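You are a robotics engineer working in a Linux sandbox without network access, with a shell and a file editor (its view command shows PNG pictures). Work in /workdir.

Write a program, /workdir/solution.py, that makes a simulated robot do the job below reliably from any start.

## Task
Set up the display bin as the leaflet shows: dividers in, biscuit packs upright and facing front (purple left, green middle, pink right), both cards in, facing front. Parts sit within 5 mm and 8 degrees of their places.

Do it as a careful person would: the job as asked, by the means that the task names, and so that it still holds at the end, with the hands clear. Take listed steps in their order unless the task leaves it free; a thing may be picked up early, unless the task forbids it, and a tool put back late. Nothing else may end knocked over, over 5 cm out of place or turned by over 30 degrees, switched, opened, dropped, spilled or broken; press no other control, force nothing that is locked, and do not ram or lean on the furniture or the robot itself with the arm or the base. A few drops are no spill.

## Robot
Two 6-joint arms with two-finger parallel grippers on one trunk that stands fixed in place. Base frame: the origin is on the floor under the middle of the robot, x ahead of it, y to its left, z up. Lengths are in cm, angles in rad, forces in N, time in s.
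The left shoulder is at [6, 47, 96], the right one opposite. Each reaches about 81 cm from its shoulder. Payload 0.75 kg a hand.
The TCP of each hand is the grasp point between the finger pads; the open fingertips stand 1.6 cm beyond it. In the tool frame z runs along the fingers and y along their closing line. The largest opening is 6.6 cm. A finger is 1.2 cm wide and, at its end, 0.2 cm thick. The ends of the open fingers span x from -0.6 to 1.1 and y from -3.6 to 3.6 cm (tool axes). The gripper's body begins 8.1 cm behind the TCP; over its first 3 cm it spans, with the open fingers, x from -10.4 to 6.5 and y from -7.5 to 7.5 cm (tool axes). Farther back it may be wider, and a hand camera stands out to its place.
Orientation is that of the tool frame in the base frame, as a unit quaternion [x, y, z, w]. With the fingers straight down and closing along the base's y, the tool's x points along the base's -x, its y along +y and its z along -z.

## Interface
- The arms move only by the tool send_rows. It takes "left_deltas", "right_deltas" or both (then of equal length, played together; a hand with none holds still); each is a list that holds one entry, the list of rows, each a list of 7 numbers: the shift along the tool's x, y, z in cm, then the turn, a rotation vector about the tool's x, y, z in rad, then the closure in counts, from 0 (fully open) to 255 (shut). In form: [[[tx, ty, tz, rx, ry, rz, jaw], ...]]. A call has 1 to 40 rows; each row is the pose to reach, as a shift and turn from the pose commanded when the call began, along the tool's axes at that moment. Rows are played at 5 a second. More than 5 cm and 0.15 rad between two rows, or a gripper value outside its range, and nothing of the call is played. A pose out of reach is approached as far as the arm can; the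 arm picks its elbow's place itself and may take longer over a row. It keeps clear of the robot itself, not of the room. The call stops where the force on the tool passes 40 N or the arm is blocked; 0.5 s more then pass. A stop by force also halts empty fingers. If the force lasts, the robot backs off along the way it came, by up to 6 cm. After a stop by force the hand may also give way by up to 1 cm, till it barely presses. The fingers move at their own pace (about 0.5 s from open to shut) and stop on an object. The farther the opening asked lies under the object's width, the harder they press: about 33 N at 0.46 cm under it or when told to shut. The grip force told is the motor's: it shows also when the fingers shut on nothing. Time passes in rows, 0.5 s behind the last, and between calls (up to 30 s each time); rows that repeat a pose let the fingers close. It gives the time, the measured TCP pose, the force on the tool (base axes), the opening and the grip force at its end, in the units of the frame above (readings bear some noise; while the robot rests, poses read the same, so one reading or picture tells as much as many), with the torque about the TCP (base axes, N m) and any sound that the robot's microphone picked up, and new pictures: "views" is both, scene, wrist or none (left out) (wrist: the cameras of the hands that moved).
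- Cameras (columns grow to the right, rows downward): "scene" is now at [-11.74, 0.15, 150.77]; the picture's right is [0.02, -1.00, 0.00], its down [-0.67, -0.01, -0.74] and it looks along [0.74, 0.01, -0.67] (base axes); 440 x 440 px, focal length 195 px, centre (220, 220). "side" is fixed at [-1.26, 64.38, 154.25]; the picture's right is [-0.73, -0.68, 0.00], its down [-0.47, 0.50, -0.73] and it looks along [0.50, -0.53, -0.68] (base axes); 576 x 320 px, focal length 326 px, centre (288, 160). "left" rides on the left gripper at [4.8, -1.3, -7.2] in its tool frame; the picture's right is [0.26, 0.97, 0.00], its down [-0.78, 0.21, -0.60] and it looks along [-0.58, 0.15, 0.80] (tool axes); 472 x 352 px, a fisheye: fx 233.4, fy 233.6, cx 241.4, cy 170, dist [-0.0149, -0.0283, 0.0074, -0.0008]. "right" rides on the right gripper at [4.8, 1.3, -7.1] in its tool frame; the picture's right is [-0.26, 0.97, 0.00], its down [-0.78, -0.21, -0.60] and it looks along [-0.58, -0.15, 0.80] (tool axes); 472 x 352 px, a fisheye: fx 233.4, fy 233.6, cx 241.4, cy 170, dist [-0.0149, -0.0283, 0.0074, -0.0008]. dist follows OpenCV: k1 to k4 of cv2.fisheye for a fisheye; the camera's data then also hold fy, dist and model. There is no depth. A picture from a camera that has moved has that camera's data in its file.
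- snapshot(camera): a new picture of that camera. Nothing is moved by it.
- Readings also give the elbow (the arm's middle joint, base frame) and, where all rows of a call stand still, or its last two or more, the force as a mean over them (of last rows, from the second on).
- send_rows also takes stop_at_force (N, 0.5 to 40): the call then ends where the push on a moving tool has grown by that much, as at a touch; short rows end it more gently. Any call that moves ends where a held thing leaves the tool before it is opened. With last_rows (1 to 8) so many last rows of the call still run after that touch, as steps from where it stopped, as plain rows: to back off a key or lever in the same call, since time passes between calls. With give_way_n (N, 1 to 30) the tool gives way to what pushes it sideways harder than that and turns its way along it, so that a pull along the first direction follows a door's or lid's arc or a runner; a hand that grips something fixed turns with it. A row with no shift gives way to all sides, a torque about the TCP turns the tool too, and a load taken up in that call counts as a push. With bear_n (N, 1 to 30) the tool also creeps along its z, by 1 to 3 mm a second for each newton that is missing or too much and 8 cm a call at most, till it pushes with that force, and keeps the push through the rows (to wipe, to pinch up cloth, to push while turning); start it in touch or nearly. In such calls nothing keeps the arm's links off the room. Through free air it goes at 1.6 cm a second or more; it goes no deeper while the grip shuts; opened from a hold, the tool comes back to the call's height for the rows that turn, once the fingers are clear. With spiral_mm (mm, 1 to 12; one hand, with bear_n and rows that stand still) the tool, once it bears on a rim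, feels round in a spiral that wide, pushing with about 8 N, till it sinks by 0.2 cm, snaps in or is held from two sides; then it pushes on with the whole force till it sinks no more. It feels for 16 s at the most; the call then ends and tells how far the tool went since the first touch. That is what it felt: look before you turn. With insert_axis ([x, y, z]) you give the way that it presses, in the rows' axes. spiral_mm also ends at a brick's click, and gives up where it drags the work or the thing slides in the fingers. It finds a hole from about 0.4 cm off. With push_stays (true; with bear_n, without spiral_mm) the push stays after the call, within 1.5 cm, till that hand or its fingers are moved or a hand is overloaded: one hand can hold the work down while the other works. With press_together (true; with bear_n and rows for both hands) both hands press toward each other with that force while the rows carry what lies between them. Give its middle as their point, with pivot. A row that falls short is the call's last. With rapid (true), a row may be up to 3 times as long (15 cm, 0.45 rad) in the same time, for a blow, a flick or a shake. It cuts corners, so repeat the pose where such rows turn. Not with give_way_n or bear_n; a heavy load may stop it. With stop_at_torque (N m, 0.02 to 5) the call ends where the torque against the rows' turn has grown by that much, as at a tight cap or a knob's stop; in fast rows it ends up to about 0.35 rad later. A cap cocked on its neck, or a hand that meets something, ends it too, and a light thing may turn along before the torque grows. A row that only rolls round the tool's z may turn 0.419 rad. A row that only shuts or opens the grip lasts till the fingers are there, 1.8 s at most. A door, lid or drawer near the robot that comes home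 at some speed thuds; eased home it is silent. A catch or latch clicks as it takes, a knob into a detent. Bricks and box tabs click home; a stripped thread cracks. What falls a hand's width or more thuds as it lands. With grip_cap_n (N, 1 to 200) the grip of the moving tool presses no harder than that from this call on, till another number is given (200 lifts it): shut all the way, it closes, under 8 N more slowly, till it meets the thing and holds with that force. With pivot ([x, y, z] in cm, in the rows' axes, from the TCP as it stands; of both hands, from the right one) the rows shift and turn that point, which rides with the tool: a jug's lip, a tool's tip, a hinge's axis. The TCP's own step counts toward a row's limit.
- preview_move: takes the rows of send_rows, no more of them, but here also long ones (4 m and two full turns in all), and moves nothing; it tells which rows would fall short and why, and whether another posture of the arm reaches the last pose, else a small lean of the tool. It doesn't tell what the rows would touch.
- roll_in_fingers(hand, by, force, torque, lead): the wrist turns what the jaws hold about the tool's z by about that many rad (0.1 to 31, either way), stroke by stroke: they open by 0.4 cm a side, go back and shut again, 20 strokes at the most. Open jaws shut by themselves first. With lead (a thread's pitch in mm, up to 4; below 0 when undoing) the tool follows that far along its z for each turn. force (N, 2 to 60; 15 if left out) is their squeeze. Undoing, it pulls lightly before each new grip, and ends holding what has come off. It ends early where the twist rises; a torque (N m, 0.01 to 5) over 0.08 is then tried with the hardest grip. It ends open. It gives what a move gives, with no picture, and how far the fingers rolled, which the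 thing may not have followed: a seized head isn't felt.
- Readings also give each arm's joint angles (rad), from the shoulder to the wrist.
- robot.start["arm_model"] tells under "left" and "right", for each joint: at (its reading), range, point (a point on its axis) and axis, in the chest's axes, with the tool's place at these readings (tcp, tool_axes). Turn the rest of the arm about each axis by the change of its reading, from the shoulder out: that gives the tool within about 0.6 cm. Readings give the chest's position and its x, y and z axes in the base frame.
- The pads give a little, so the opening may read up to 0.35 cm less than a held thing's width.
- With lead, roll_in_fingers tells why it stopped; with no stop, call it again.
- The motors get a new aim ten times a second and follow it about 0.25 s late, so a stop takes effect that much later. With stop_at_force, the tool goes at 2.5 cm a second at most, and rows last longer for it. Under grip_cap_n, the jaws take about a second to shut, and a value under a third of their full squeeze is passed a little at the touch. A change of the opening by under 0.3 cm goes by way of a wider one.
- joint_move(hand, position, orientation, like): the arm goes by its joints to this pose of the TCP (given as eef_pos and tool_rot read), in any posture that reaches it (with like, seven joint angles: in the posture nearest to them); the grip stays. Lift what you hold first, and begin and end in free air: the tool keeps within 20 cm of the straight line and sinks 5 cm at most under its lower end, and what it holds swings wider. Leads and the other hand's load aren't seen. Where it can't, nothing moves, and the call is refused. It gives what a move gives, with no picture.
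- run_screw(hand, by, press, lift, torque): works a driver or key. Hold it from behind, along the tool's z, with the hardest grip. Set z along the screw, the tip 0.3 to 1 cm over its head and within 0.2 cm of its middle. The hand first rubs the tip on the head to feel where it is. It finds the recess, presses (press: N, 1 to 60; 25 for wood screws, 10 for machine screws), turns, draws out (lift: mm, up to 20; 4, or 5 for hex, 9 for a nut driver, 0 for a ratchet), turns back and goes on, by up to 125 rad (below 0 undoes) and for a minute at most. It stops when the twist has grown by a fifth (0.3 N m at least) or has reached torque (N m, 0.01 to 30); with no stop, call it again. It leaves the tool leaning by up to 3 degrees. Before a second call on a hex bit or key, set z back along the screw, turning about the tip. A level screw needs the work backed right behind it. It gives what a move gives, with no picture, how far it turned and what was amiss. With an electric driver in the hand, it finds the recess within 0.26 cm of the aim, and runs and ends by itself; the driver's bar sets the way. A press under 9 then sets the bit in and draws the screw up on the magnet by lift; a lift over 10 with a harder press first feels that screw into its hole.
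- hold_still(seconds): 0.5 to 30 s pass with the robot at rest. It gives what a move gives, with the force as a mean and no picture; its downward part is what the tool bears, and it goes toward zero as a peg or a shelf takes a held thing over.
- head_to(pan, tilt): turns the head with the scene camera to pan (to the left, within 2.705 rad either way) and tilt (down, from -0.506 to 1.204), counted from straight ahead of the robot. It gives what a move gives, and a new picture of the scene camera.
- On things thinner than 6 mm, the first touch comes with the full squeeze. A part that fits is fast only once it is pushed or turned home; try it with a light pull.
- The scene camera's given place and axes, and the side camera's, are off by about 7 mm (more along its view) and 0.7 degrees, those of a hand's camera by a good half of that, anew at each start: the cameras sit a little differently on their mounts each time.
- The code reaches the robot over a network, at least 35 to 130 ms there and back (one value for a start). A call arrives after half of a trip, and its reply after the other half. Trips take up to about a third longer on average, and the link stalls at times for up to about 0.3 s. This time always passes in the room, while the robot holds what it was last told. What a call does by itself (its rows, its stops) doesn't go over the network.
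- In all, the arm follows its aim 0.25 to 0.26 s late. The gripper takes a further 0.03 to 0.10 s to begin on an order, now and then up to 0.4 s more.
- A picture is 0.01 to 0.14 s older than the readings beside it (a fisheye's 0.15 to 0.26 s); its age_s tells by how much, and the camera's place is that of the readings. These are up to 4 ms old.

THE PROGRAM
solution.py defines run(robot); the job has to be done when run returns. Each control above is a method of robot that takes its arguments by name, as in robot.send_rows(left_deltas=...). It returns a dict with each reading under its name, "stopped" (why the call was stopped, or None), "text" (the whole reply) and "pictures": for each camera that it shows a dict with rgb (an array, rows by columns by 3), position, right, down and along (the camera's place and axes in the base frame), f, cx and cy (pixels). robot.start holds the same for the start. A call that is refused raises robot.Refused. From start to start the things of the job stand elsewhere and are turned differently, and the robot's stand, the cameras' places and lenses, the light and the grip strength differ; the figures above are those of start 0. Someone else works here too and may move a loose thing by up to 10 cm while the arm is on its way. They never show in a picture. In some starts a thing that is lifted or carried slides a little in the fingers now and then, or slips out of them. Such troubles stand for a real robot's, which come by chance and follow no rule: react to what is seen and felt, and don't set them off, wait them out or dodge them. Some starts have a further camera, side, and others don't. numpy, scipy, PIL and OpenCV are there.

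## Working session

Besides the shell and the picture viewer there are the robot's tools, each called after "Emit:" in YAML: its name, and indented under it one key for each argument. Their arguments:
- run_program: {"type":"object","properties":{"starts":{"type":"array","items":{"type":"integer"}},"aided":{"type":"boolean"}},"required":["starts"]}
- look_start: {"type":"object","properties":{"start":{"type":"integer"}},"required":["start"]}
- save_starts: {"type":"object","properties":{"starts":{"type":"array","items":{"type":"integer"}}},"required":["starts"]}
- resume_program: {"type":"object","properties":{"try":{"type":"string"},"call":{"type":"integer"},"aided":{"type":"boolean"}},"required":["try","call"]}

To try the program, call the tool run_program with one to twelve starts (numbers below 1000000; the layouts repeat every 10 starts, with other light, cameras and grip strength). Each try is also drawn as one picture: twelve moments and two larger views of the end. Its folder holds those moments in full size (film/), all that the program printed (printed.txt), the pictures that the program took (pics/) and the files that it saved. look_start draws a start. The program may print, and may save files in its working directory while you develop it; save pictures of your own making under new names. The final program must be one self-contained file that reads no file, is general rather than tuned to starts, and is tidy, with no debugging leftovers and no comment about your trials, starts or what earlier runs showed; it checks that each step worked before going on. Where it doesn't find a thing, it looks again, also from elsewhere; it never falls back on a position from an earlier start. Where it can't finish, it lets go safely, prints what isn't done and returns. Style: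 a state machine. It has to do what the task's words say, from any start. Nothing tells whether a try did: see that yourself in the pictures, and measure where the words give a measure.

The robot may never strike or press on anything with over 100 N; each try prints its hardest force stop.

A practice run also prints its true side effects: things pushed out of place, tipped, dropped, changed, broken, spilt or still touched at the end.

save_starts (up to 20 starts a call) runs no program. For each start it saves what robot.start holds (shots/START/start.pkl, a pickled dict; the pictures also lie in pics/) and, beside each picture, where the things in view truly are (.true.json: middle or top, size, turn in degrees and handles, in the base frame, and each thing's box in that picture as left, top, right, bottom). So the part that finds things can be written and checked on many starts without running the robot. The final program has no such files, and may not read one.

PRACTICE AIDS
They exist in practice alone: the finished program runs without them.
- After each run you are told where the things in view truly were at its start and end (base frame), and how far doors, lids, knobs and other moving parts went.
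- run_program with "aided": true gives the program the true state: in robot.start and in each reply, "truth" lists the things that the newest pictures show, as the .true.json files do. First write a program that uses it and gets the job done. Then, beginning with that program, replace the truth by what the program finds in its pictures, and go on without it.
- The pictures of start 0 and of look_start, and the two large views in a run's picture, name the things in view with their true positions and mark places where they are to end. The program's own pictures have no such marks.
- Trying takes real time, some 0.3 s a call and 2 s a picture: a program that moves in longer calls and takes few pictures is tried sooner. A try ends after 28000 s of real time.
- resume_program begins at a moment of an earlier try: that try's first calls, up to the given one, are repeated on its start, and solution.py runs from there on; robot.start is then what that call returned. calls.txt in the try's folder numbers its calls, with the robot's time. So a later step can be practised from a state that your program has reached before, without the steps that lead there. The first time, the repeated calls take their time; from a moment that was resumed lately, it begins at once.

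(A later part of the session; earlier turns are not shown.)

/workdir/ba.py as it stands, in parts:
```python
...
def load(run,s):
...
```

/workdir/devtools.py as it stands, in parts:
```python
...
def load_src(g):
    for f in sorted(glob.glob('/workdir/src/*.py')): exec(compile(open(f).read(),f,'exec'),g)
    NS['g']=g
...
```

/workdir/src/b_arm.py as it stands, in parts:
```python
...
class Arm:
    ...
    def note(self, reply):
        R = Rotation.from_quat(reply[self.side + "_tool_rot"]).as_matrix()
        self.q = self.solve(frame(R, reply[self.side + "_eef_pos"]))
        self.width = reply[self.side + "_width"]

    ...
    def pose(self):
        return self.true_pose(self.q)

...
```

```bash
cd /workdir; cat src/e_world.py devtools.py t1.py; cat dv.py mont.py; cat solution.py | head -80
```

```text
# ---------------------------------------------------------------- what is known


class Thing:
    """Something of the job: its shape, its pose, and how high its origin is when it rests on the table."""

    def __init__(self, kind, shape, solids, pose, rest=0.0):
        self.kind, self.shape, self.solids, self.pose, self.rest = kind, shape, solids, pose, rest


class Calibration:
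    """A Kalman filter over both arms' errors, the table's height and the things that lie still on it."""

    def __init__(self, arms, table):
        self.arms, self.marks = arms, []
        self.fixed = len(arms) * len(ERROR_SIZES) + 1
        self.mean = np.r_[np.zeros(self.fixed - 1), table]
        self.cov = np.eye(self.fixed)

    @property
    def table(self):
        return self.mean[self.fixed - 1]

    def terms(self, arm):
        first = self.arms.index(arm) * len(ERROR_SIZES)
        return slice(first, first + len(ERROR_SIZES))

    def place(self, thing):
        first = self.fixed + 3 * self.marks.index(thing)
        return slice(first, first + 3)

    def grow(self, mean, sigma):
        self.mean = np.r_[self.mean, mean]
        self.cov = np.pad(self.cov, (0, len(mean))) + np.diag(np.r_[np.zeros(len(self.cov)), sigma] ** 2)

    def shrink(self, part):
        self.mean = np.delete(self.mean, part)
        self.cov = np.delete(np.delete(self.cov, part, 0), part, 1)

    def release(self, *things):
        """Forgets that things lie still (all of them if none is named)."""
        for thing in things or list(self.marks):
            if thing in self.marks:
                self.shrink(self.place(thing))
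                self.marks.remove(thing)

    def effects(self, view):
        """The shift and turn of the view's camera for each error of its arm."""
        arm = view.arm
        poses = [arm.true_pose(view.q, arm.error + step) @ arm.mount
                 for step in np.r_[[0 * arm.error], 0.01 * np.eye(len(arm.error))]]
        return np.array([np.r_[(P - poses[0])[:3, 3], rotvec(P[:3, :3] @ poses[0][:3, :3].T)] for P in poses[1:]]).T / 0.01

    def doubt(self, view):
        """How far off the view's camera may be, in cm and in degrees."""
        J, terms = self.effects(view), self.terms(view.arm)
        sigma = np.sqrt(np.diag(J @ self.cov[terms, terms] @ J.T))
        return sigma[:3].max() + 0.05, np.degrees(sigma[3:].max()) + 0.1

    def fuse(self, view, sightings):
        """Takes in (thing, fit) pairs of one view. Returns the things that do rest flat on the table."""
        arm, effects, to_camera = view.arm, self.effects(view), inv(view.pose)
        for thing, fit in sightings:
            if thing not in self.marks:
                self.marks.append(thing)
                self.grow([*fit.pose[:2, 3], heading(fit.pose)], [20, 20, 60])
        self.grow(np.zeros(6), spread(0.05, 0.1))

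        def camera(mean):
            pose = arm.true_pose(view.q, mean[self.terms(arm)]) @ arm.mount
            return frame(rot(mean[-3:]) @ pose[:3, :3], pose[:3, 3] + mean[-6:-3])

        def resting(thing, mean):
            x, y, degrees = mean[self.place(thing)]
            return flat(x, y, mean[self.fixed - 1] + thing.rest, degrees)

        def update(thing, seen, noise):
            mean = self.mean
            for _ in range(3):
                eye, pose = camera(mean), resting(thing, mean)
                lever = np.eye(6)
                lever[:3, 3:] = np.cross(np.eye(3), pose[:3, 3] - eye[:3, 3]).T
                J = np.zeros((6, len(mean)))
                J[:, self.terms(arm)], J[:, -6:], J[2, self.fixed - 1] = lever @ effects, lever, -1
                J[[0, 1, 5], self.place(thing)] = -np.diag([1, 1, np.radians(1)])
                J = np.kron(np.eye(2), pose[:3, :3].T) @ J
                miss = to_six(inv(pose) @ eye @ seen) - J @ (mean - self.mean)
                weight = np.linalg.inv(J @ self.cov @ J.T + noise)
                gain = self.cov @ J.T @ weight
                mean = self.mean - gain @ miss
            if miss @ weight @ miss > 25:
                return False
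            self.mean, self.cov = mean, self.cov - gain @ J @ self.cov
            self.cov = (self.cov + self.cov.T) / 2
            return True

        agreed = []
        for thing, fit in sorted(sightings, key=lambda pair: -pair[1].hits):
            noise = np.linalg.inv(fit.information + np.diag(spread(5.0, 20.0) ** -2))
            seen = to_camera @ fit.pose @ from_six(-noise @ fit.slope)
            noise = noise + np.diag(spread(0.04, 0.2 if thing.kind == "bin" else 0.8) ** 2)
            if not update(thing, seen, noise):
                part = self.place(thing)
                self.cov[part, part] += np.diag([20.0, 20.0, 60.0]) ** 2
                if not update(thing, seen, noise):
                    thing.pose = fit.pose
                    continue
            agreed.append(thing)
        view.pose = camera(self.mean)
        view.eye = view.pose[:3, 3]
        self.shrink(slice(-6, None))
        for thing, _ in sightings:
            if thing not in agreed:
                self.release(thing)
        for thing in self.marks:
            thing.pose = resting(thing, self.mean)
        for each in self.arms:
            each.error = self.mean[self.terms(each)]
        return agreed


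def calibrate_mount(arm, views):
    """Finds where the camera truly sits on the hand from the fingers in its pictures."""
    to_camera = inv(arm.mount)
    fit = Fit(lambda eye, view: finger_edges(view.width).at(to_camera), views, arm.mount, spread(0.4, 0.4),
              (30, 25, 20, 14, 10, 6, 4, 3, 3), own=True)
    if fit.score > 0.5:
        arm.mount = arm.mount @ inv(fit.pose) @ arm.mount
    return fit.score > 0.5


"""development helpers: loading the sources, recording, snapshots, drawing"""
import glob, pickle, os, sys, json, types, numpy as np, cv2
np.set_printoptions(precision=2,suppress=True,linewidth=170)
NS={}
def source(): return ''.join(open(f).read() for f in sorted(glob.glob('/workdir/src/*.py')))
def load_src(g):
    for f in sorted(glob.glob('/workdir/src/*.py')): exec(compile(open(f).read(),f,'exec'),g)
    NS['g']=g
def truth(s):
    seen={}
    for c in ['scene','side','left','right']:
        try: d=json.load(open(f'/workdir/shots/{s%10}/pics/000_{c}.true.json'))
        except Exception: continue
        for t in d['things']: seen[(t['name'],tuple(t['centre']))]=t
    return list(seen.values())
def paint(view,items,s=1.5,gam=.8):
    """items: (shape, pose[, colour])"""
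    g=NS['g']; im=cv2.resize((255*(np.clip(view.rgb-6,0,255)/255.)**gam).astype(np.uint8),None,fx=s,fy=s,interpolation=cv2.INTER_CUBIC)
    for it in items:
        e=it[0](g['carry'](g['inv'](it[1]),view.pose[:3,3]),view).at(it[1])
        if not len(e.points): continue
        uv=view.pixels(e.points); fr=g['sample'](view.free,uv)>.99
        for a,f in zip(uv,fr):
            if f: cv2.circle(im,tuple(((a+.5)*s*16-8).astype(int)),14,it[2] if len(it)>2 else (0,255,255),-1,cv2.LINE_AA,4)
    return im
from devtools import *
from mont import mont
import time
load_src(globals())
class Fake: pass
for run,s in(('008_start0',0),('008_start3',3)):
    st,log=pickle.load(open(f'runs/{run}/log.pkl','rb')); r=Fake(); r.start=st
    arms=[Arm(r,h) for h in('left','right')]; V=[]
    for t,o,c in log:
        for a in arms:
            if a.side in o.get('pictures',{}) and (t[0]=='c' or t=='jaw0'): a.note(o); V.append(View(a,o['pictures'][a.side]))
    for a in arms: t0=time.time(); print(calibrate_mount(a,[v for v in V if v.arm is a][:4]),to_six(a.mount),time.time()-t0)
    cal=Calibration(arms,74.); packs=[]; bin_=None; ims=[]
    for v in V:
        t0=time.time(); v.refresh(); cm,deg=cal.doubt(v); S=[]; info=[]
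        for guess in spot_packs(v,cal.table+1.03):
            fl=flavour_at(v,guess)
            if fl is None: info.append('-'); continue
            dist=np.linalg.norm(guess[:3,3]-v.eye); dz=cm+dist*np.radians(deg)*.7
            f=Fit(pack_shape(fl),[v],guess,spread([1+dz,1+dz,dz],[deg+1,deg+1,8]),(5,4,3,2.5)); info.append('%s%.2f'%(fl[:2],f.score))
            if f.score<.6 or f.count<35: continue
            near=[p for p in packs if p.kind==fl and apart(p.pose,f.pose)[0]<4.5]
            if not near: near=[Thing(fl,pack_shape(fl),None,f.pose,1.03)]; packs+=near
            S.append((near[0],f))
        ok=cal.fuse(v,S); t1=time.time(); v.refresh(); cm2,deg2=cal.doubt(v)
        G=[bin_.pose] if bin_ else spot_bin(v,cal.table)[:1]; bs=''
        if G:
            F=[Fit(bin_shape,[v],G[0]@shift(dx),spread([1,1,.3],[.5,.5,4]),(10,7,5,3,2.5)) for dx in ((0,) if bin_ else (-2,0,2))]; f=max(F,key=lambda f:f.hits); bs='bin %.2f/%d'%(f.score,f.count)
            if f.score>.55 and f.hits>80:
                bin_=bin_ or Thing('bin',bin_shape,None,f.pose); bs+=str(len(cal.fuse(v,[(bin_,f)])))
        if s==0: print(v.arm.side[0],'%.2f %.2f'%(cm,deg),len(ok),len(S),' '.join(info),bs,'t %.2f %.2f'%(t1-t0,time.time()-t1))
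    print('table',cal.table,'bin',bin_.pose[:2,3],heading(bin_.pose),len(packs),[np.degrees(a.error[:6]*ERROR_SIZES[:6]) for a in arms])
    E=[]
    for t in truth(s):
        if 'pack' in t['name']:
            p=min(packs,key=lambda p:np.linalg.norm(p.pose[:3,3]-t['centre'])); E.append([*(p.pose[:3,3]-t['centre']),wrap(heading(p.pose)-t['yaw'])]); assert {'b':'purple','m':'green','s':'pink'}[t['name'][0]]==p.kind
    print(np.array(E).T)
import numpy as np, cv2, pickle, json
from scipy.spatial.transform import Rotation as Rot
from mont import mont
exec(open('/workdir/base_explore.py').read())
np.set_printoptions(precision=2,suppress=True,linewidth=170)
def T(R=None,p=None):
    M=np.eye(4)
    if R is not None: M[:3,:3]=R
    if p is not None: M[:3,3]=p
    return M
def inv(M): return T(M[:3,:3].T,-M[:3,:3].T@M[:3,3])
def ap(M,X): return np.asarray(X)@M[:3,:3].T+M[:3,3]
def ex(v): return T(Rv(v[3:6]),v[:3])
def lg(M): return np.r_[M[:3,3],rv(M[:3,:3])]
def camT(c):
    R=np.stack([c['right'],c['down'],c['along']],1); U,_,V=np.linalg.svd(R); return T(U@V,c['position'])
def proj(c,X):
    X=np.asarray(X,float)
    if 'dist' in c:
        r=np.hypot(X[...,0],X[...,1])+1e-9; t=np.arctan2(r,X[...,2]); k=c['dist']; t2=t*t
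        td=t*(1+t2*(k[0]+t2*(k[1]+t2*(k[2]+t2*k[3]))))
        return np.stack([c['cx']+c['f']*td*X[...,0]/r,c['cy']+c['fy']*td*X[...,1]/r],-1)
    return np.stack([c['cx']+c['f']*X[...,0]/X[...,2],c['cy']+c['f']*X[...,1]/X[...,2]],-1)
def ray(c,uv):
    uv=np.asarray(uv,float); x=(uv[...,0]-c['cx'])/c['f']; y=(uv[...,1]-c['cy'])/c.get('fy',c['f'])
    if 'dist' in c:
        td=np.hypot(x,y)+1e-9; t=td.copy(); k=c['dist']
        for _ in range(12):
            t2=t*t; t=td/(1+t2*(k[0]+t2*(k[1]+t2*(k[2]+t2*k[3]))))
        return np.stack([np.sin(t)*x/td,np.sin(t)*y/td,np.cos(t)],-1)
    d=np.stack([x,y,np.ones_like(x)],-1); return d/np.linalg.norm(d,axis=-1,keepdims=True)
def truth(s):
    seen={}
    for c in ['scene','side','left','right']:
        try: d=json.load(open(f'/workdir/shots/{s}/pics/000_{c}.true.json'))
        except Exception: continue
        for t in d['things']: seen[(t['name'],tuple(t['centre']))]=t
    return list(seen.values())
def rect(a,b,z=0): 
    P=np.array([[-a,-b,z],[a,-b,z],[a,b,z],[-a,b,z]]); return [(P[i],P[(i+1)%4]) for i in range(4)]
def draw(c,C,segs,s=2,col=(0,255,255),im=None):
    if im is None: im=cv2.resize(c['rgb'],None,fx=s,fy=s,interpolation=cv2.INTER_CUBIC)
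    for a,b in segs:
        X=ap(inv(C),np.linspace(a,b,24)); ok=X[:,2]>0.25*np.linalg.norm(X,axis=1)
        if ok.sum()>1: cv2.polylines(im,[((proj(c,X[ok])+.5)*s*16-8).astype(np.int32)],False,col,1,cv2.LINE_AA,4)
    return im
def truth_segs(tr):
    S=[]
    for t in tr:
        M=T(Rz(t['yaw']),t['centre'])
        if 'pack' in t['name']: S+=[(ap(M,a),ap(M,b)) for a,b in rect(3.8,2.9,.03)]
        else:
            M=M@T(Rx(90)); S+=[(ap(M,a),ap(M,b)) for a,b in rect(t['size'][0]/2,t['size'][2]/2)]
    return S
def persp(c,C,target,fov,size=(600,450),up=(0,0,1),gain=1.0):
    z=np.array(target,float)-C[:3,3]; z/=np.linalg.norm(z); x=np.cross(z,up); x/=np.linalg.norm(x); y=np.cross(z,x)
    f=size[0]/2/np.tan(np.radians(fov/2)); u,v=np.meshgrid(np.arange(size[0])-size[0]/2,np.arange(size[1])-size[1]/2)
    d=(u[...,None]*x+v[...,None]*y+f*z)@C[:3,:3]; uv=proj(c,d).astype(np.float32)
    im=cv2.remap(c['rgb'],uv[...,0],uv[...,1],cv2.INTER_CUBIC)
    return np.clip(im*gain,0,255).astype(np.uint8),dict(f=f,cx=size[0]/2,cy=size[1]/2,rgb=im),T(np.stack([x,y,z],1),C[:3,3])
import sys
from PIL import Image, ImageDraw
def mont(files,dst,cols=2,s=1.5,rot=False):
    ims=[]
    for f in files:
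        im=Image.open(f).convert('RGB') if isinstance(f,str) else Image.fromarray(f)
        if rot: im=im.rotate(180)
        im=im.resize((int(im.width*s),int(im.height*s)),Image.BICUBIC)
        if isinstance(f,str): ImageDraw.Draw(im).text((3,3),f.split('/')[-1],fill=(255,255,0))
        ims.append(im)
    w=max(i.width for i in ims);h=max(i.height for i in ims)
    rows=(len(ims)+cols-1)//cols
    M=Image.new('RGB',(w*cols,h*rows))
    for k,i in enumerate(ims): M.paste(i,((k%cols)*w,(k//cols)*h))
    M.save(dst)
if __name__=='__main__':
    mont(sys.argv[5:],sys.argv[1],int(sys.argv[2]),float(sys.argv[3]),sys.argv[4]=='r')
import numpy as np, pickle, os
from scipy.spatial.transform import Rotation as Rot
def Rq(q): return Rot.from_quat(q).as_matrix()
def Rv(v): return Rot.from_rotvec(v).as_matrix()
def rv(R): return Rot.from_matrix(R).as_rotvec()
DOWN=np.diag([-1.,1,-1])
def Rz(d): return Rv([0,0,np.radians(d)])
def Ry(d): return Rv([0,np.radians(d),0])
def Rx(d): return Rv([np.radians(d),0,0])
class X:
    def __init__(s,robot):
        s.r=robot; s.last=dict(robot.start); s.log=[]
        s.cmd={h:(np.array(s.last[h+'_eef_pos'],float),Rq(s.last[h+'_tool_rot'])) for h in('left','right')}
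        s.jaw={'left':0,'right':0}
    def rec(s,o,tag=''):
        s.last.update(o); s.log.append((tag,{k:v for k,v in o.items()},{h:(c[0].copy(),c[1].copy()) for h,c in s.cmd.items()}))
        return o
    def pose(s,h): return np.array(s.last[h+'_eef_pos'],float),Rq(s.last[h+'_tool_rot'])
    def go(s,h,p,R,jaw=None,step=3.0,rstep=0.12,hold=2,views='none',tag='',**kw):
        p0,R0=s.cmd[h]; p=np.array(p,float)
        if jaw is None: jaw=s.jaw[h]
        d=R0.T@(p-p0); w=rv(R0.T@R)
        n=int(max(1,np.ceil(np.linalg.norm(d)/step),np.ceil(np.linalg.norm(w)/rstep)))
        rows=[list(d*(i+1)/n)+list(w*(i+1)/n)+[jaw] for i in range(n)]
        rows+= [rows[-1]]*hold
        rows=[[float(x) for x in r] for r in rows]
        o=s.r.send_rows(**{h+'_deltas':[rows]},views=views,**kw)
        s.cmd[h]=(p,R); s.jaw[h]=jaw
        s.rec(o,tag)
        pm,Rm=s.pose(h)
        print(tag,h,'t',o['time'],'cmd',p.round(2),'err',(pm-p).round(2),np.degrees(rv(Rm@R.T)).round(1),'F',o.get(h+'_wrist_force'),'w',o.get(h+'_width'),o['stopped'])
        return o
    def save(s,name='log.pkl'): pickle.dump((dict(s.r.start),s.log),open(name,'wb'))
class Kin:
    def __init__(s,model,side):
        m=model[side]; s.side=side; s.sg=1 if side=='right' else -1
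        s.S=np.array(m['point'][1])+[0,0,96.]
    def ik(s,p,R):
        W=np.asarray(p)-19.97*R[:,2]-s.S
        a=np.arctan2(W[1],W[0]); r=np.hypot(W[0],W[1]); D=np.linalg.norm(W)
        L1,L2=30.594,30.0
        c=(D*D-L1*L1-L2*L2)/(2*L1*L2)
        e=np.arccos(np.clip(c,-1,1))
        up=np.arctan2(r,W[2])-np.arctan2(L2*np.sin(e),L1+L2*np.cos(e))
        q2=up-np.arctan(.2); q4=e+np.arctan(.2)
        F=Rv([0,0,a])@Rv([0,q2+q4,0])
        M=F.T@R
        q6=np.arccos(np.clip(M[2,2],-1,1)); q5=np.arctan2(M[1,2],M[0,2]); q7=np.arctan2(M[2,1],-M[2,0])
        return np.array([s.sg*a,q2,0,q4,s.sg*q5,q6,s.sg*q7]),D
def frame(z,y):
    z=np.array(z,float); z/=np.linalg.norm(z); y=np.array(y,float); y=y-z*(y@z); y/=np.linalg.norm(y)
    return np.stack([np.cross(y,z),y,z],1)
def radial(h,p,tilt,roll=0):
    a=np.degrees(np.arctan2(p[1]-(47 if h=='left' else -47),p[0]-6))
    return Rz(a)@Ry(-tilt)@DOWN@Rz(roll)
def fk(k,q):
    a=k.sg*q[0]; A=Rv([0,0,a])
    E=k.S+A@Rv([0,q[1],0])@np.array([6.,0,30]); F=A@Rv([0,q[1]+q[3],0]); W=E+30*F[:,2]
    R=F@Rv([0,0,k.sg*q[4]])@Rv([0,q[5],0])@Rv([0,0,k.sg*q[6]])
    return W+19.97*R[:,2],R
def jm(x,h,p,R,tag='jm'):
    o=x.r.joint_move(hand=h,position=[float(v) for v in p],orientation=[float(v) for v in Rot.from_matrix(R).as_quat()])
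    x.cmd[h]=(np.array(p,float),R); x.rec(o,tag); return o
def jpath(x,k,h,q1,jaw=None,views='none',tag='',hold=2):
    p0,R0=x.cmd[h]; q0,_=k.ik(p0,R0)
    if jaw is None: jaw=x.jaw[h]
    for n in range(2,60):
        t=np.arange(1,n+1)/n; t=0.5*t+0.25*(1-np.cos(np.pi*t))
        P=[(p0,R0)]+[fk(k,q0+(q1-q0)*a) for a in t]
        if all(np.linalg.norm(P[i+1][0]-P[i][0])<4.5 and np.linalg.norm(rv(P[i][1].T@P[i+1][1]))<0.145 for i in range(n)): break
    P=P[1:]+[P[-1]]*hold
    while P:
        m=next((i for i,(p,R) in enumerate(P[:40]) if np.linalg.norm(rv(R0.T@R))>2.8),min(40,len(P)))
        rows=[[float(v) for v in np.r_[R0.T@(p-p0),rv(R0.T@R),jaw]] for p,R in P[:m]]
        p0,R0=P[m-1]; P=P[m:]
        o=x.r.send_rows(**{h+'_deltas':[rows]},views='none' if P else views)
    x.cmd[h]=(p0,R0); x.jaw[h]=jaw; x.rec(o,tag)
    if o['stopped'] or 'reach' in o['text']: print(tag,o['stopped'],[l for l in o['text'].split('\n') if 'reach' in l])
    return o
def run(robot):
```

View /workdir/start0/pics/000_scene.png

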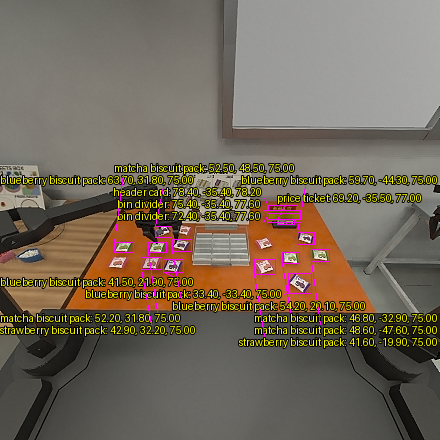

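View /workdir/start0/pics/000_side.png

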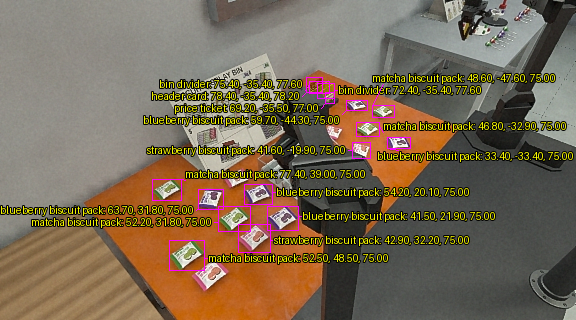

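```bash
cd /workdir; ls -t v | head -60; ls runs/*/pics | head -150 | tr '\n' ' '; cat runs/009_start0/calls.txt | head -10; cat shots/0/pics/000_scene.true.json | head -c 1500
```

```text
b.png
a.png
d.png
c.png
runs/002_start1/pics: 000_left.json 000_left.png 000_right.json 000_right.png 000_scene.json 000_scene.png 000_side.json 000_side.png  runs/003_start0/pics: 000_left.json 000_left.png 000_right.json 000_right.png 000_scene.json 000_scene.png 000_side.json 000_side.png 002_right.json 002_right.png 002_scene.json 002_scene.png 003_right.json 003_right.png 004_right.json 004_right.png 005_right.json 005_right.png 006_right.json 006_right.png 008_right.json 008_right.png 009_right.json 009_right.png 010_right.json 010_right.png 012_right.json 012_right.png 014_right.json 014_right.png 016_right.json 016_right.png 017_right.json 017_right.png 019_right.json 019_right.png 020_right.json 020_right.png 020_scene.json 020_scene.png  runs/004_start0/pics: 000_left.json 000_left.png 000_right.json 000_right.png 000_scene.json 000_scene.png 000_side.json 000_side.png 002_right.json 002_right.png 002_scene.json 002_scene.png 003_right.json 003_right.png 004_right.json 004_right.png 005_right.json 005_right.png 007_right.json 007_right.png 008_right.json 008_right.png 009_right.json 009_right.png 011_right.json 011_right.png 012_right.json 012_right.png 013_right.json 013_right.png 015_right.json 015_right.png 016_right.json 016_right.png 018_right.json 018_right.png 019_right.json 019_right.png 021_right.json 021_right.png 022_right.json 022_right.png 023_right.json 023_right.png 025_right.json 025_right.png 026_right.json 026_right.png 028_right.json 028_right.png 029_right.json 029_right.png 032_left.json 032_left.png 033_left.json 033_left.png 035_left.json 035_left.png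  runs/005_start0/pics: 000_left.json 000_left.png 000_right.json 000_right.png 000_scene.json 000_scene.png 000_side.json 000_side.png 008_right.json 008_right.png 017_right.json 017_right.png 020_right.json 020_right.png 024_right.json 024_right.png 030_right.json 030_right.png 071_left.json 071_left.png 080_left.json 080_left.png 083_left.json 083_left.png 087_left.json 087_left.png 093_left.json 093_left.png  runs/006_start0/pics: 000_left.json 000_left.png 000_right.json 000_right.png 000_scene.json 000_scene.png 000_side.json 1 1.3 s joint_move
2 3.4 s joint_move
3 6.4 s send_rows
4 10.6 s send_rows
5 15.8 s send_rows
6 19.0 s send_rows
7 24.4 s send_rows
8 28.6 s send_rows
9 34.0 s send_rows
10 38.0 s send_rows
{"time_s": 0.0, "things": [{"name": "bin divider", "centre": [72.4, -35.4, 77.6], "size": [17.8, 0.3, 6.2], "yaw": -90.0, "tilt": 3, "foot_top_z": [74.5, 80.7], "box": [267, 213, 301, 222]}, {"name": "bin divider", "centre": [75.4, -35.4, 77.6], "size": [17.8, 0.3, 6.2], "yaw": -90.0, "tilt": 3, "foot_top_z": [74.5, 80.7], "box": [267, 210, 300, 219]}, {"name": "price ticket", "centre": [69.2, -35.5, 77.0], "size": [8.5, 0.3, 5.0], "yaw": -90.0, "tilt": 0, "foot_top_z": [74.5, 79.5], "box": [277, 219, 294, 224]}, {"name": "header card", "centre": [78.4, -35.4, 78.2], "size": [16.0, 0.3, 7.5], "yaw": -90.0, "tilt": 3, "foot_top_z": [74.5, 82.0], "box": [268, 205, 297, 210]}, {"name": "blueberry biscuit pack", "centre": [59.7, -44.3, 75.0], "size": [7.6, 5.8, 2.1], "yaw": -117.0, "tilt": 0, "foot_top_z": [74.0, 76.1], "box": [297, 232, 314, 244]}, {"name": "blueberry biscuit pack", "centre": [41.5, 21.9, 75.0], "size": [7.6, 5.8, 2.1], "yaw": -100.0, "tilt": 0, "foot_top_z": [74.0, 76.1], "box": [163, 259, 183, 272]}, {"name": "blueberry biscuit pack", "centre":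 [63.7, 31.8, 75.0], "size": [7.6, 5.8, 2.1], "yaw": -56.0, "tilt": 0, "foot_top_z": [74.0, 76.1], "box": [155, 226, 171, 237]}, {"name": "blueberry biscuit pack", "centre": [33.4, -33.4, 75.0], "size": [7.6, 5.8, 2.1], "yaw": -134.0, "tilt": 0, "foot_top_z": [74.0, 76.1], "box": [288, 273, 311, 293]}, {"name": "blueberry biscuit pack", "centre": [54.2, 20.1, 75.0], "size": [7.6, 5.8, 2.1], "yaw": -110.0, "tilt": 0, "foo
```

```bash
cd /workdir; python mont.py v/a.png 4 0.85 r runs/003_start0/pics/0*_right.png; python mont.py v/b.png 5 0.75 r runs/004_start0/pics/0*_right.png; echo ok
```

```text
ok
```

View /workdir/v/a.png

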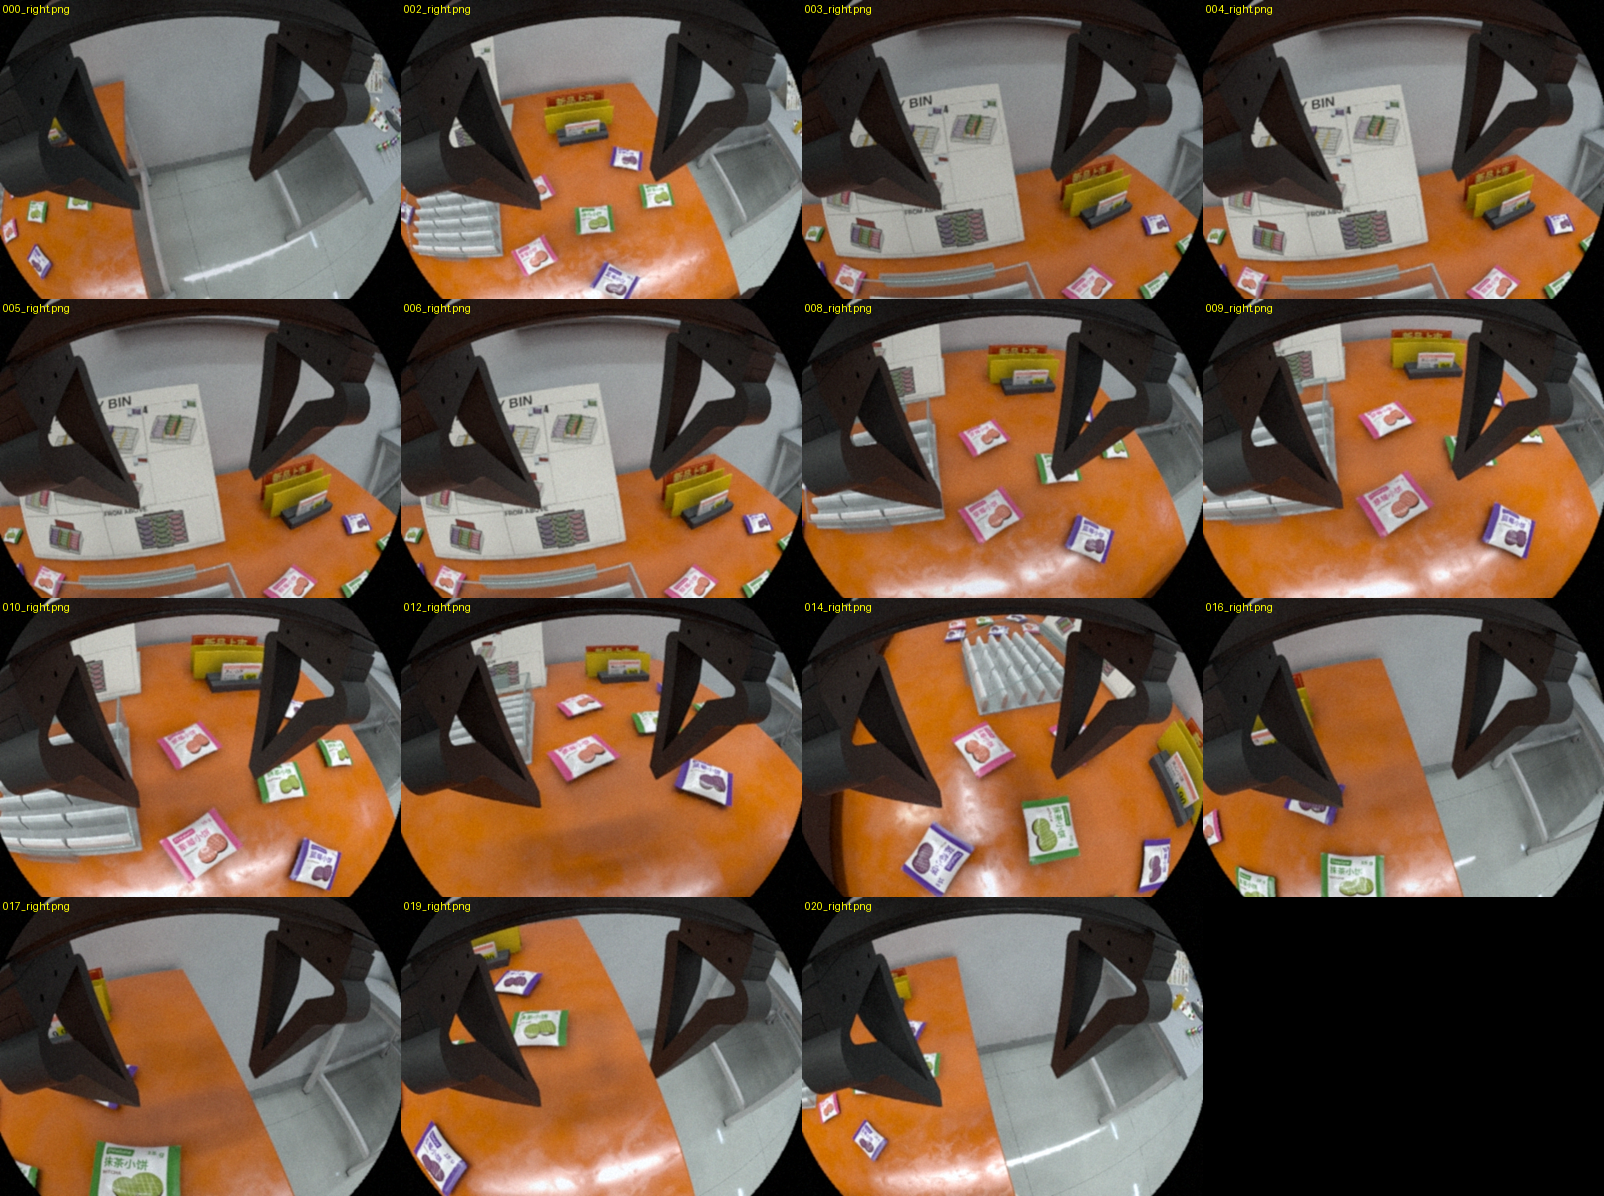

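View /workdir/v/b.png

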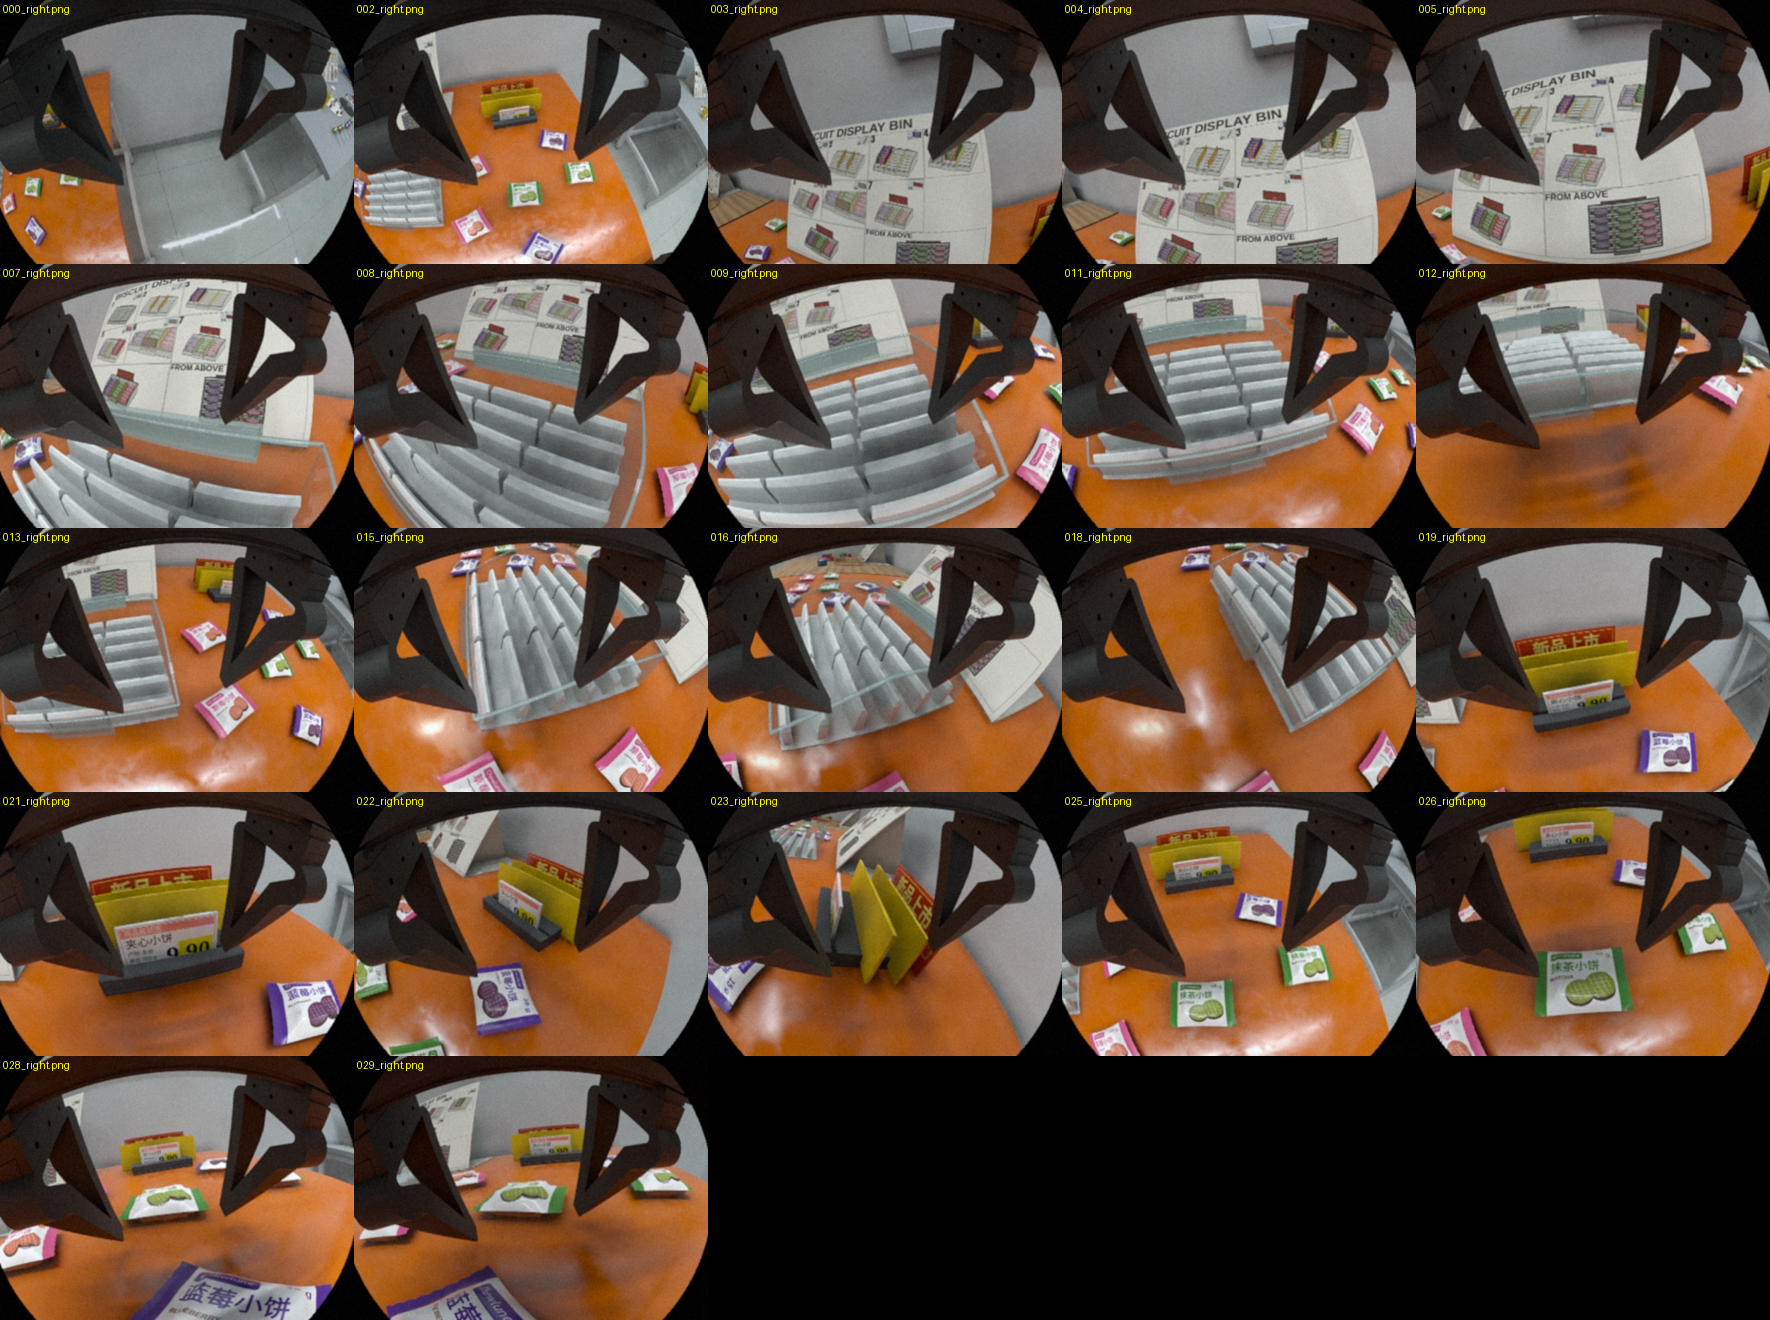

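```bash
cd /workdir; cat > t2.py <<'E'
from devtools import *
load_src(globals())
class Fake: pass
st,log=pickle.load(open(f'runs/008_start0/log.pkl','rb')); r=Fake(); r.start=st
arms=[Arm(r,h) for h in('left','right')]
for t,o,c in log:
    for a in arms:
        if a.side in o.get('pictures',{}) and a.side=='left' : a.note(o); print(t,a.side,a.q,a.pose[:3,3],a.pose[:3,2])
print(log[3][1].keys()); print(log[3][1]['text'])
for s in range(10):
    d=pickle.load(open(f'shots/{s}/start.pkl','rb')); print(s,d['left_eef_pos'],d['right_eef_pos'],d['chest position'],list(d['pictures']))
E
python t2.py; ls runs/009_start0 runs/009_start0/film
```

```text
jaw0 left [-0.72  0.23  1.93 -0.15  1.15 -0.65] [29.8  22.37 87.64] [-0.22  0.01 -0.98]
jaw70 left [-0.72  0.23  1.93 -0.15  1.15 -0.65] [29.85 22.32 87.63] [-0.21  0.01 -0.98]
jaw140 left [-0.72  0.23  1.93 -0.15  1.15 -0.65] [29.9  22.25 87.61] [-0.21  0.01 -0.98]
jaw200 left [-0.72  0.23  1.93 -0.15  1.15 -0.65] [29.91 22.24 87.61] [-0.21  0.01 -0.98]
jaw255 left [-0.72  0.23  1.93 -0.15  1.15 -0.65] [29.92 22.23 87.61] [-0.21  0.01 -0.98]
c0 left [-0.4   0.09  2.14 -0.25  0.82 -0.11] [36.21 30.42 87.2 ] [ 0.02 -0.2  -0.98]
c1 left [-0.78  0.8   0.9  -0.07  1.11 -2.36] [48.93  2.4  89.53] [ 0.18 -0.27 -0.95]
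c2 left [-0.58  0.68  1.06 -0.26  1.33 -2.43] [49.16 12.91 91.19] [-0.07 -0.25 -0.97]
c3 left [-0.09  0.53  1.52 -0.16  0.98  1.22] [54.7  40.03 85.21] [ 0.1  -0.14 -0.98]
c4 left [-0.82  0.89  0.89 -0.33  1.35 -0.45] [40.29  1.23 85.2 ] [-0.22 -0.23 -0.95]
c5 left [-1.1   0.79  1.1   0.54  1.56 -1.24] [37.23  7.94 87.38] [ 0.35  0.46 -0.82]
c6 left [-0.68  0.66  1.32  0.06  0.9  -0.56] [50.08 12.52 84.78] [ 0.23 -0.13 -0.96]
c7 left [-0.68  0.48  1.58 -0.05  1.01 -0.74] [41.99 16.78 85.86] [ 0.03 -0.07 -1.  ]
c8 left [-0.79  0.69  1.03 -0.16  1.31 -2.53] [42.79  5.16 91.26] [-0.03 -0.19 -0.98]
c9 left [-0.72  0.68  1.15  0.15  0.95  1.07] [52.34  9.4  89.39] [ 0.35 -0.14 -0.93]
c10 left [-0.74  0.51  1.46 -0.21  0.85  0.62] [43.68  8.47 88.61] [ 0.13 -0.32 -0.94]
c11 left [-0.74  0.53  1.26 -0.35  1.28 -0.9 ] [39.39  7.39 93.55] [-0.16 -0.3  -0.94]
c12 left [-0.56  0.45  1.74 -0.72  0.98 -1.48] [38.2  13.85 86.59] [-0.21 -0.52 -0.83]
c13 left [-1.22  0.28  1.78  0.69  0.92  0.21] [31.01  7.85 92.44] [ 0.56 -0.05 -0.83]
c14 left [-0.88  0.06  2.05  0.05  0.63 -0.79] [32.71 15.51 91.95] [ 0.27 -0.28 -0.92]
c15 left [-0.58  0.75  1.08  0.25  1.81  1.04] [45.74 26.68 89.32] [-0.26  0.46 -0.85]
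c16 left [-0.7   0.86  0.79  0.55  1.56  0.71] [55.13 19.37 91.58] [ 0.29  0.44 -0.85]
c17 left [-0.32  0.96  0.69 -0.59  1.6   0.85] [55.75 18.85 89.49] [-0.26 -0.5  -0.82]
c18 left [-0.41  0.62  1.38 -0.05  1.31  0.94] [47.8  27.64 84.46] [-0.18  0.02 -0.98]
c19 left [-0.78  0.85  0.8   0.49  1.75  1.09] [48.92 17.11 91.91] [ 0.15  0.5  -0.85]
c20 left [-1.14  0.94  0.76  0.33  1.35 -1.01] [36.49 -4.59 86.35] [ 0.33  0.04 -0.94]
c21 left [-0.13  0.47  1.37 -0.17  1.44  1.77] [50.25 37.74 92.31] [-0.16 -0.15 -0.98]
c22 left [-0.98  0.76  1.08  0.04  0.89 -2.54] [40.74 -4.24 87.12] [ 0.24 -0.32 -0.92]
c23 left [-0.76  0.79  0.98  0.12  1.44 -0.91] [46.5  11.86 87.  ] [ 0.03  0.13 -0.99]
dict_keys(['stopped', 'text', 'time', 'left_eef_pos', 'left_tool_rot', 'left_wrist_force', 'left_mean force', 'left_ft_torque', 'left_width', 'left_gripper_force', 'left_joint angles', 'left_elbow', 'right_eef_pos', 'right_tool_rot', 'right_wrist_force', 'right_mean force', 'right_ft_torque', 'right_width', 'right_gripper_force', 'right_joint angles', 'right_elbow', "right joints allow a turn about the tool's z of", 'chest position', 'chest axes', 'head pan, tilt', 'pictures'])
time: 6.6
left_eef_pos: [32.17, 47.92, 104.54]
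left_tool_rot: [0.0, 1.0, 0.001, -0.007]
left_wrist_force: [3.3, 0.2, 0.6]
left_mean force: [2.93, -0.02, 0.36]
left_ft_torque: [0.01, -0.1, 0.0]
left_width: 6.59
left_gripper_force: 0.1
left_joint angles: [-0.035, -0.311, 0.0, 1.944, -0.002, 1.522, -0.035]
left_elbow: [2.5, 46.88, 126.39]
right_eef_pos: [29.62, -22.59, 87.64]
right_tool_rot: [-0.001, 0.994, -0.009, -0.109]
right_wrist_force: [-2.2, -3.5, 0.3]
right_mean force: [-2.7, -2.24, 0.6]
right_ft_torque: [-0.09, 0.09, 0.05]
right_width: 6.59
right_gripper_force: 0.0
right_joint angles: [0.724, 0.223, 0.0, 1.941, 0.145, 1.157, 0.651]
right_elbow: [15.29, -38.69, 123.9]
right joints allow a turn about the tool's z of: [2.269, -3.665]
chest position: [-0.0, -0.02, 96.0]
chest axes: [[1.0, 0.0, 0.0], [0.0, 1.0, 0.0], [0.0, 0.0, 1.0]]
head pan, tilt: [0.017, 0.735]
0 [36.61, 19.99, 98.31] [33.16, -71.1, 105.39] [-0.0, -0.02, 96.0] ['scene', 'right', 'left', 'side']
1 [32.43, 14.03, 104.73] [31.43, -16.12, 107.24] [-0.0, 0.01, 96.02] ['scene', 'right', 'left', 'side']
2 [31.1, 16.84, 104.89] [33.34, -70.59, 97.96] [-0.0, -0.02, 96.0] ['scene', 'right', 'left', 'side']
3 [32.86, 12.95, 98.52] [27.68, -8.21, 106.51] [-0.02, -0.02, 96.01] ['scene', 'right', 'left', 'side']
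4 [37.61, 17.98, 101.17] [27.51, -8.39, 106.41] [-0.0, 0.01, 96.0] ['scene', 'right', 'left', 'side']
5 [27.46, 8.95, 107.36] [34.73, -23.14, 101.37] [-0.0, 0.01, 95.98] ['scene', 'right', 'left', 'side']
6 [32.24, 14.42, 100.31] [33.45, -11.17, 102.77] [0.0, -0.0, 96.0] ['scene', 'right', 'left', 'side']
7 [31.56, 15.81, 107.87] [27.43, -8.94, 106.96] [0.01, -0.01, 96.0] ['scene', 'right', 'left', 'side']
8 [32.95, 12.62, 98.97] [26.16, -12.11, 108.38] [0.0, -0.01, 96.01] ['scene', 'right', 'left', 'side']
9 [38.68, 15.46, 96.17] [36.03, -21.11, 102.22] [0.01, -0.01, 96.01] ['scene', 'right', 'left', 'side']
runs/009_start0:
calls.txt
film
film.png
log.pkl
pics
printed.txt
solution.py

runs/009_start0/film:
00_0s.png
01_34s.png
02_56s.png
03_85s.png
04_115s.png
05_137s.png
06_178s.png
07_210s.png
08_261s.png
09_333s.png
10_394s.png
11_426s.png
```

```bash
cd /workdir; python mont.py v/a.png 3 1.0 n runs/009_start0/film/{02,04,06,08,10,11}*.png; python - <<'E'
from PIL import Image
print(Image.open('/workdir/runs/009_start0/film/02_56s.png').size, Image.open('/workdir/runs/009_start0/film.png').size)
E
```

```text
(640, 400) (1280, 1000)
```

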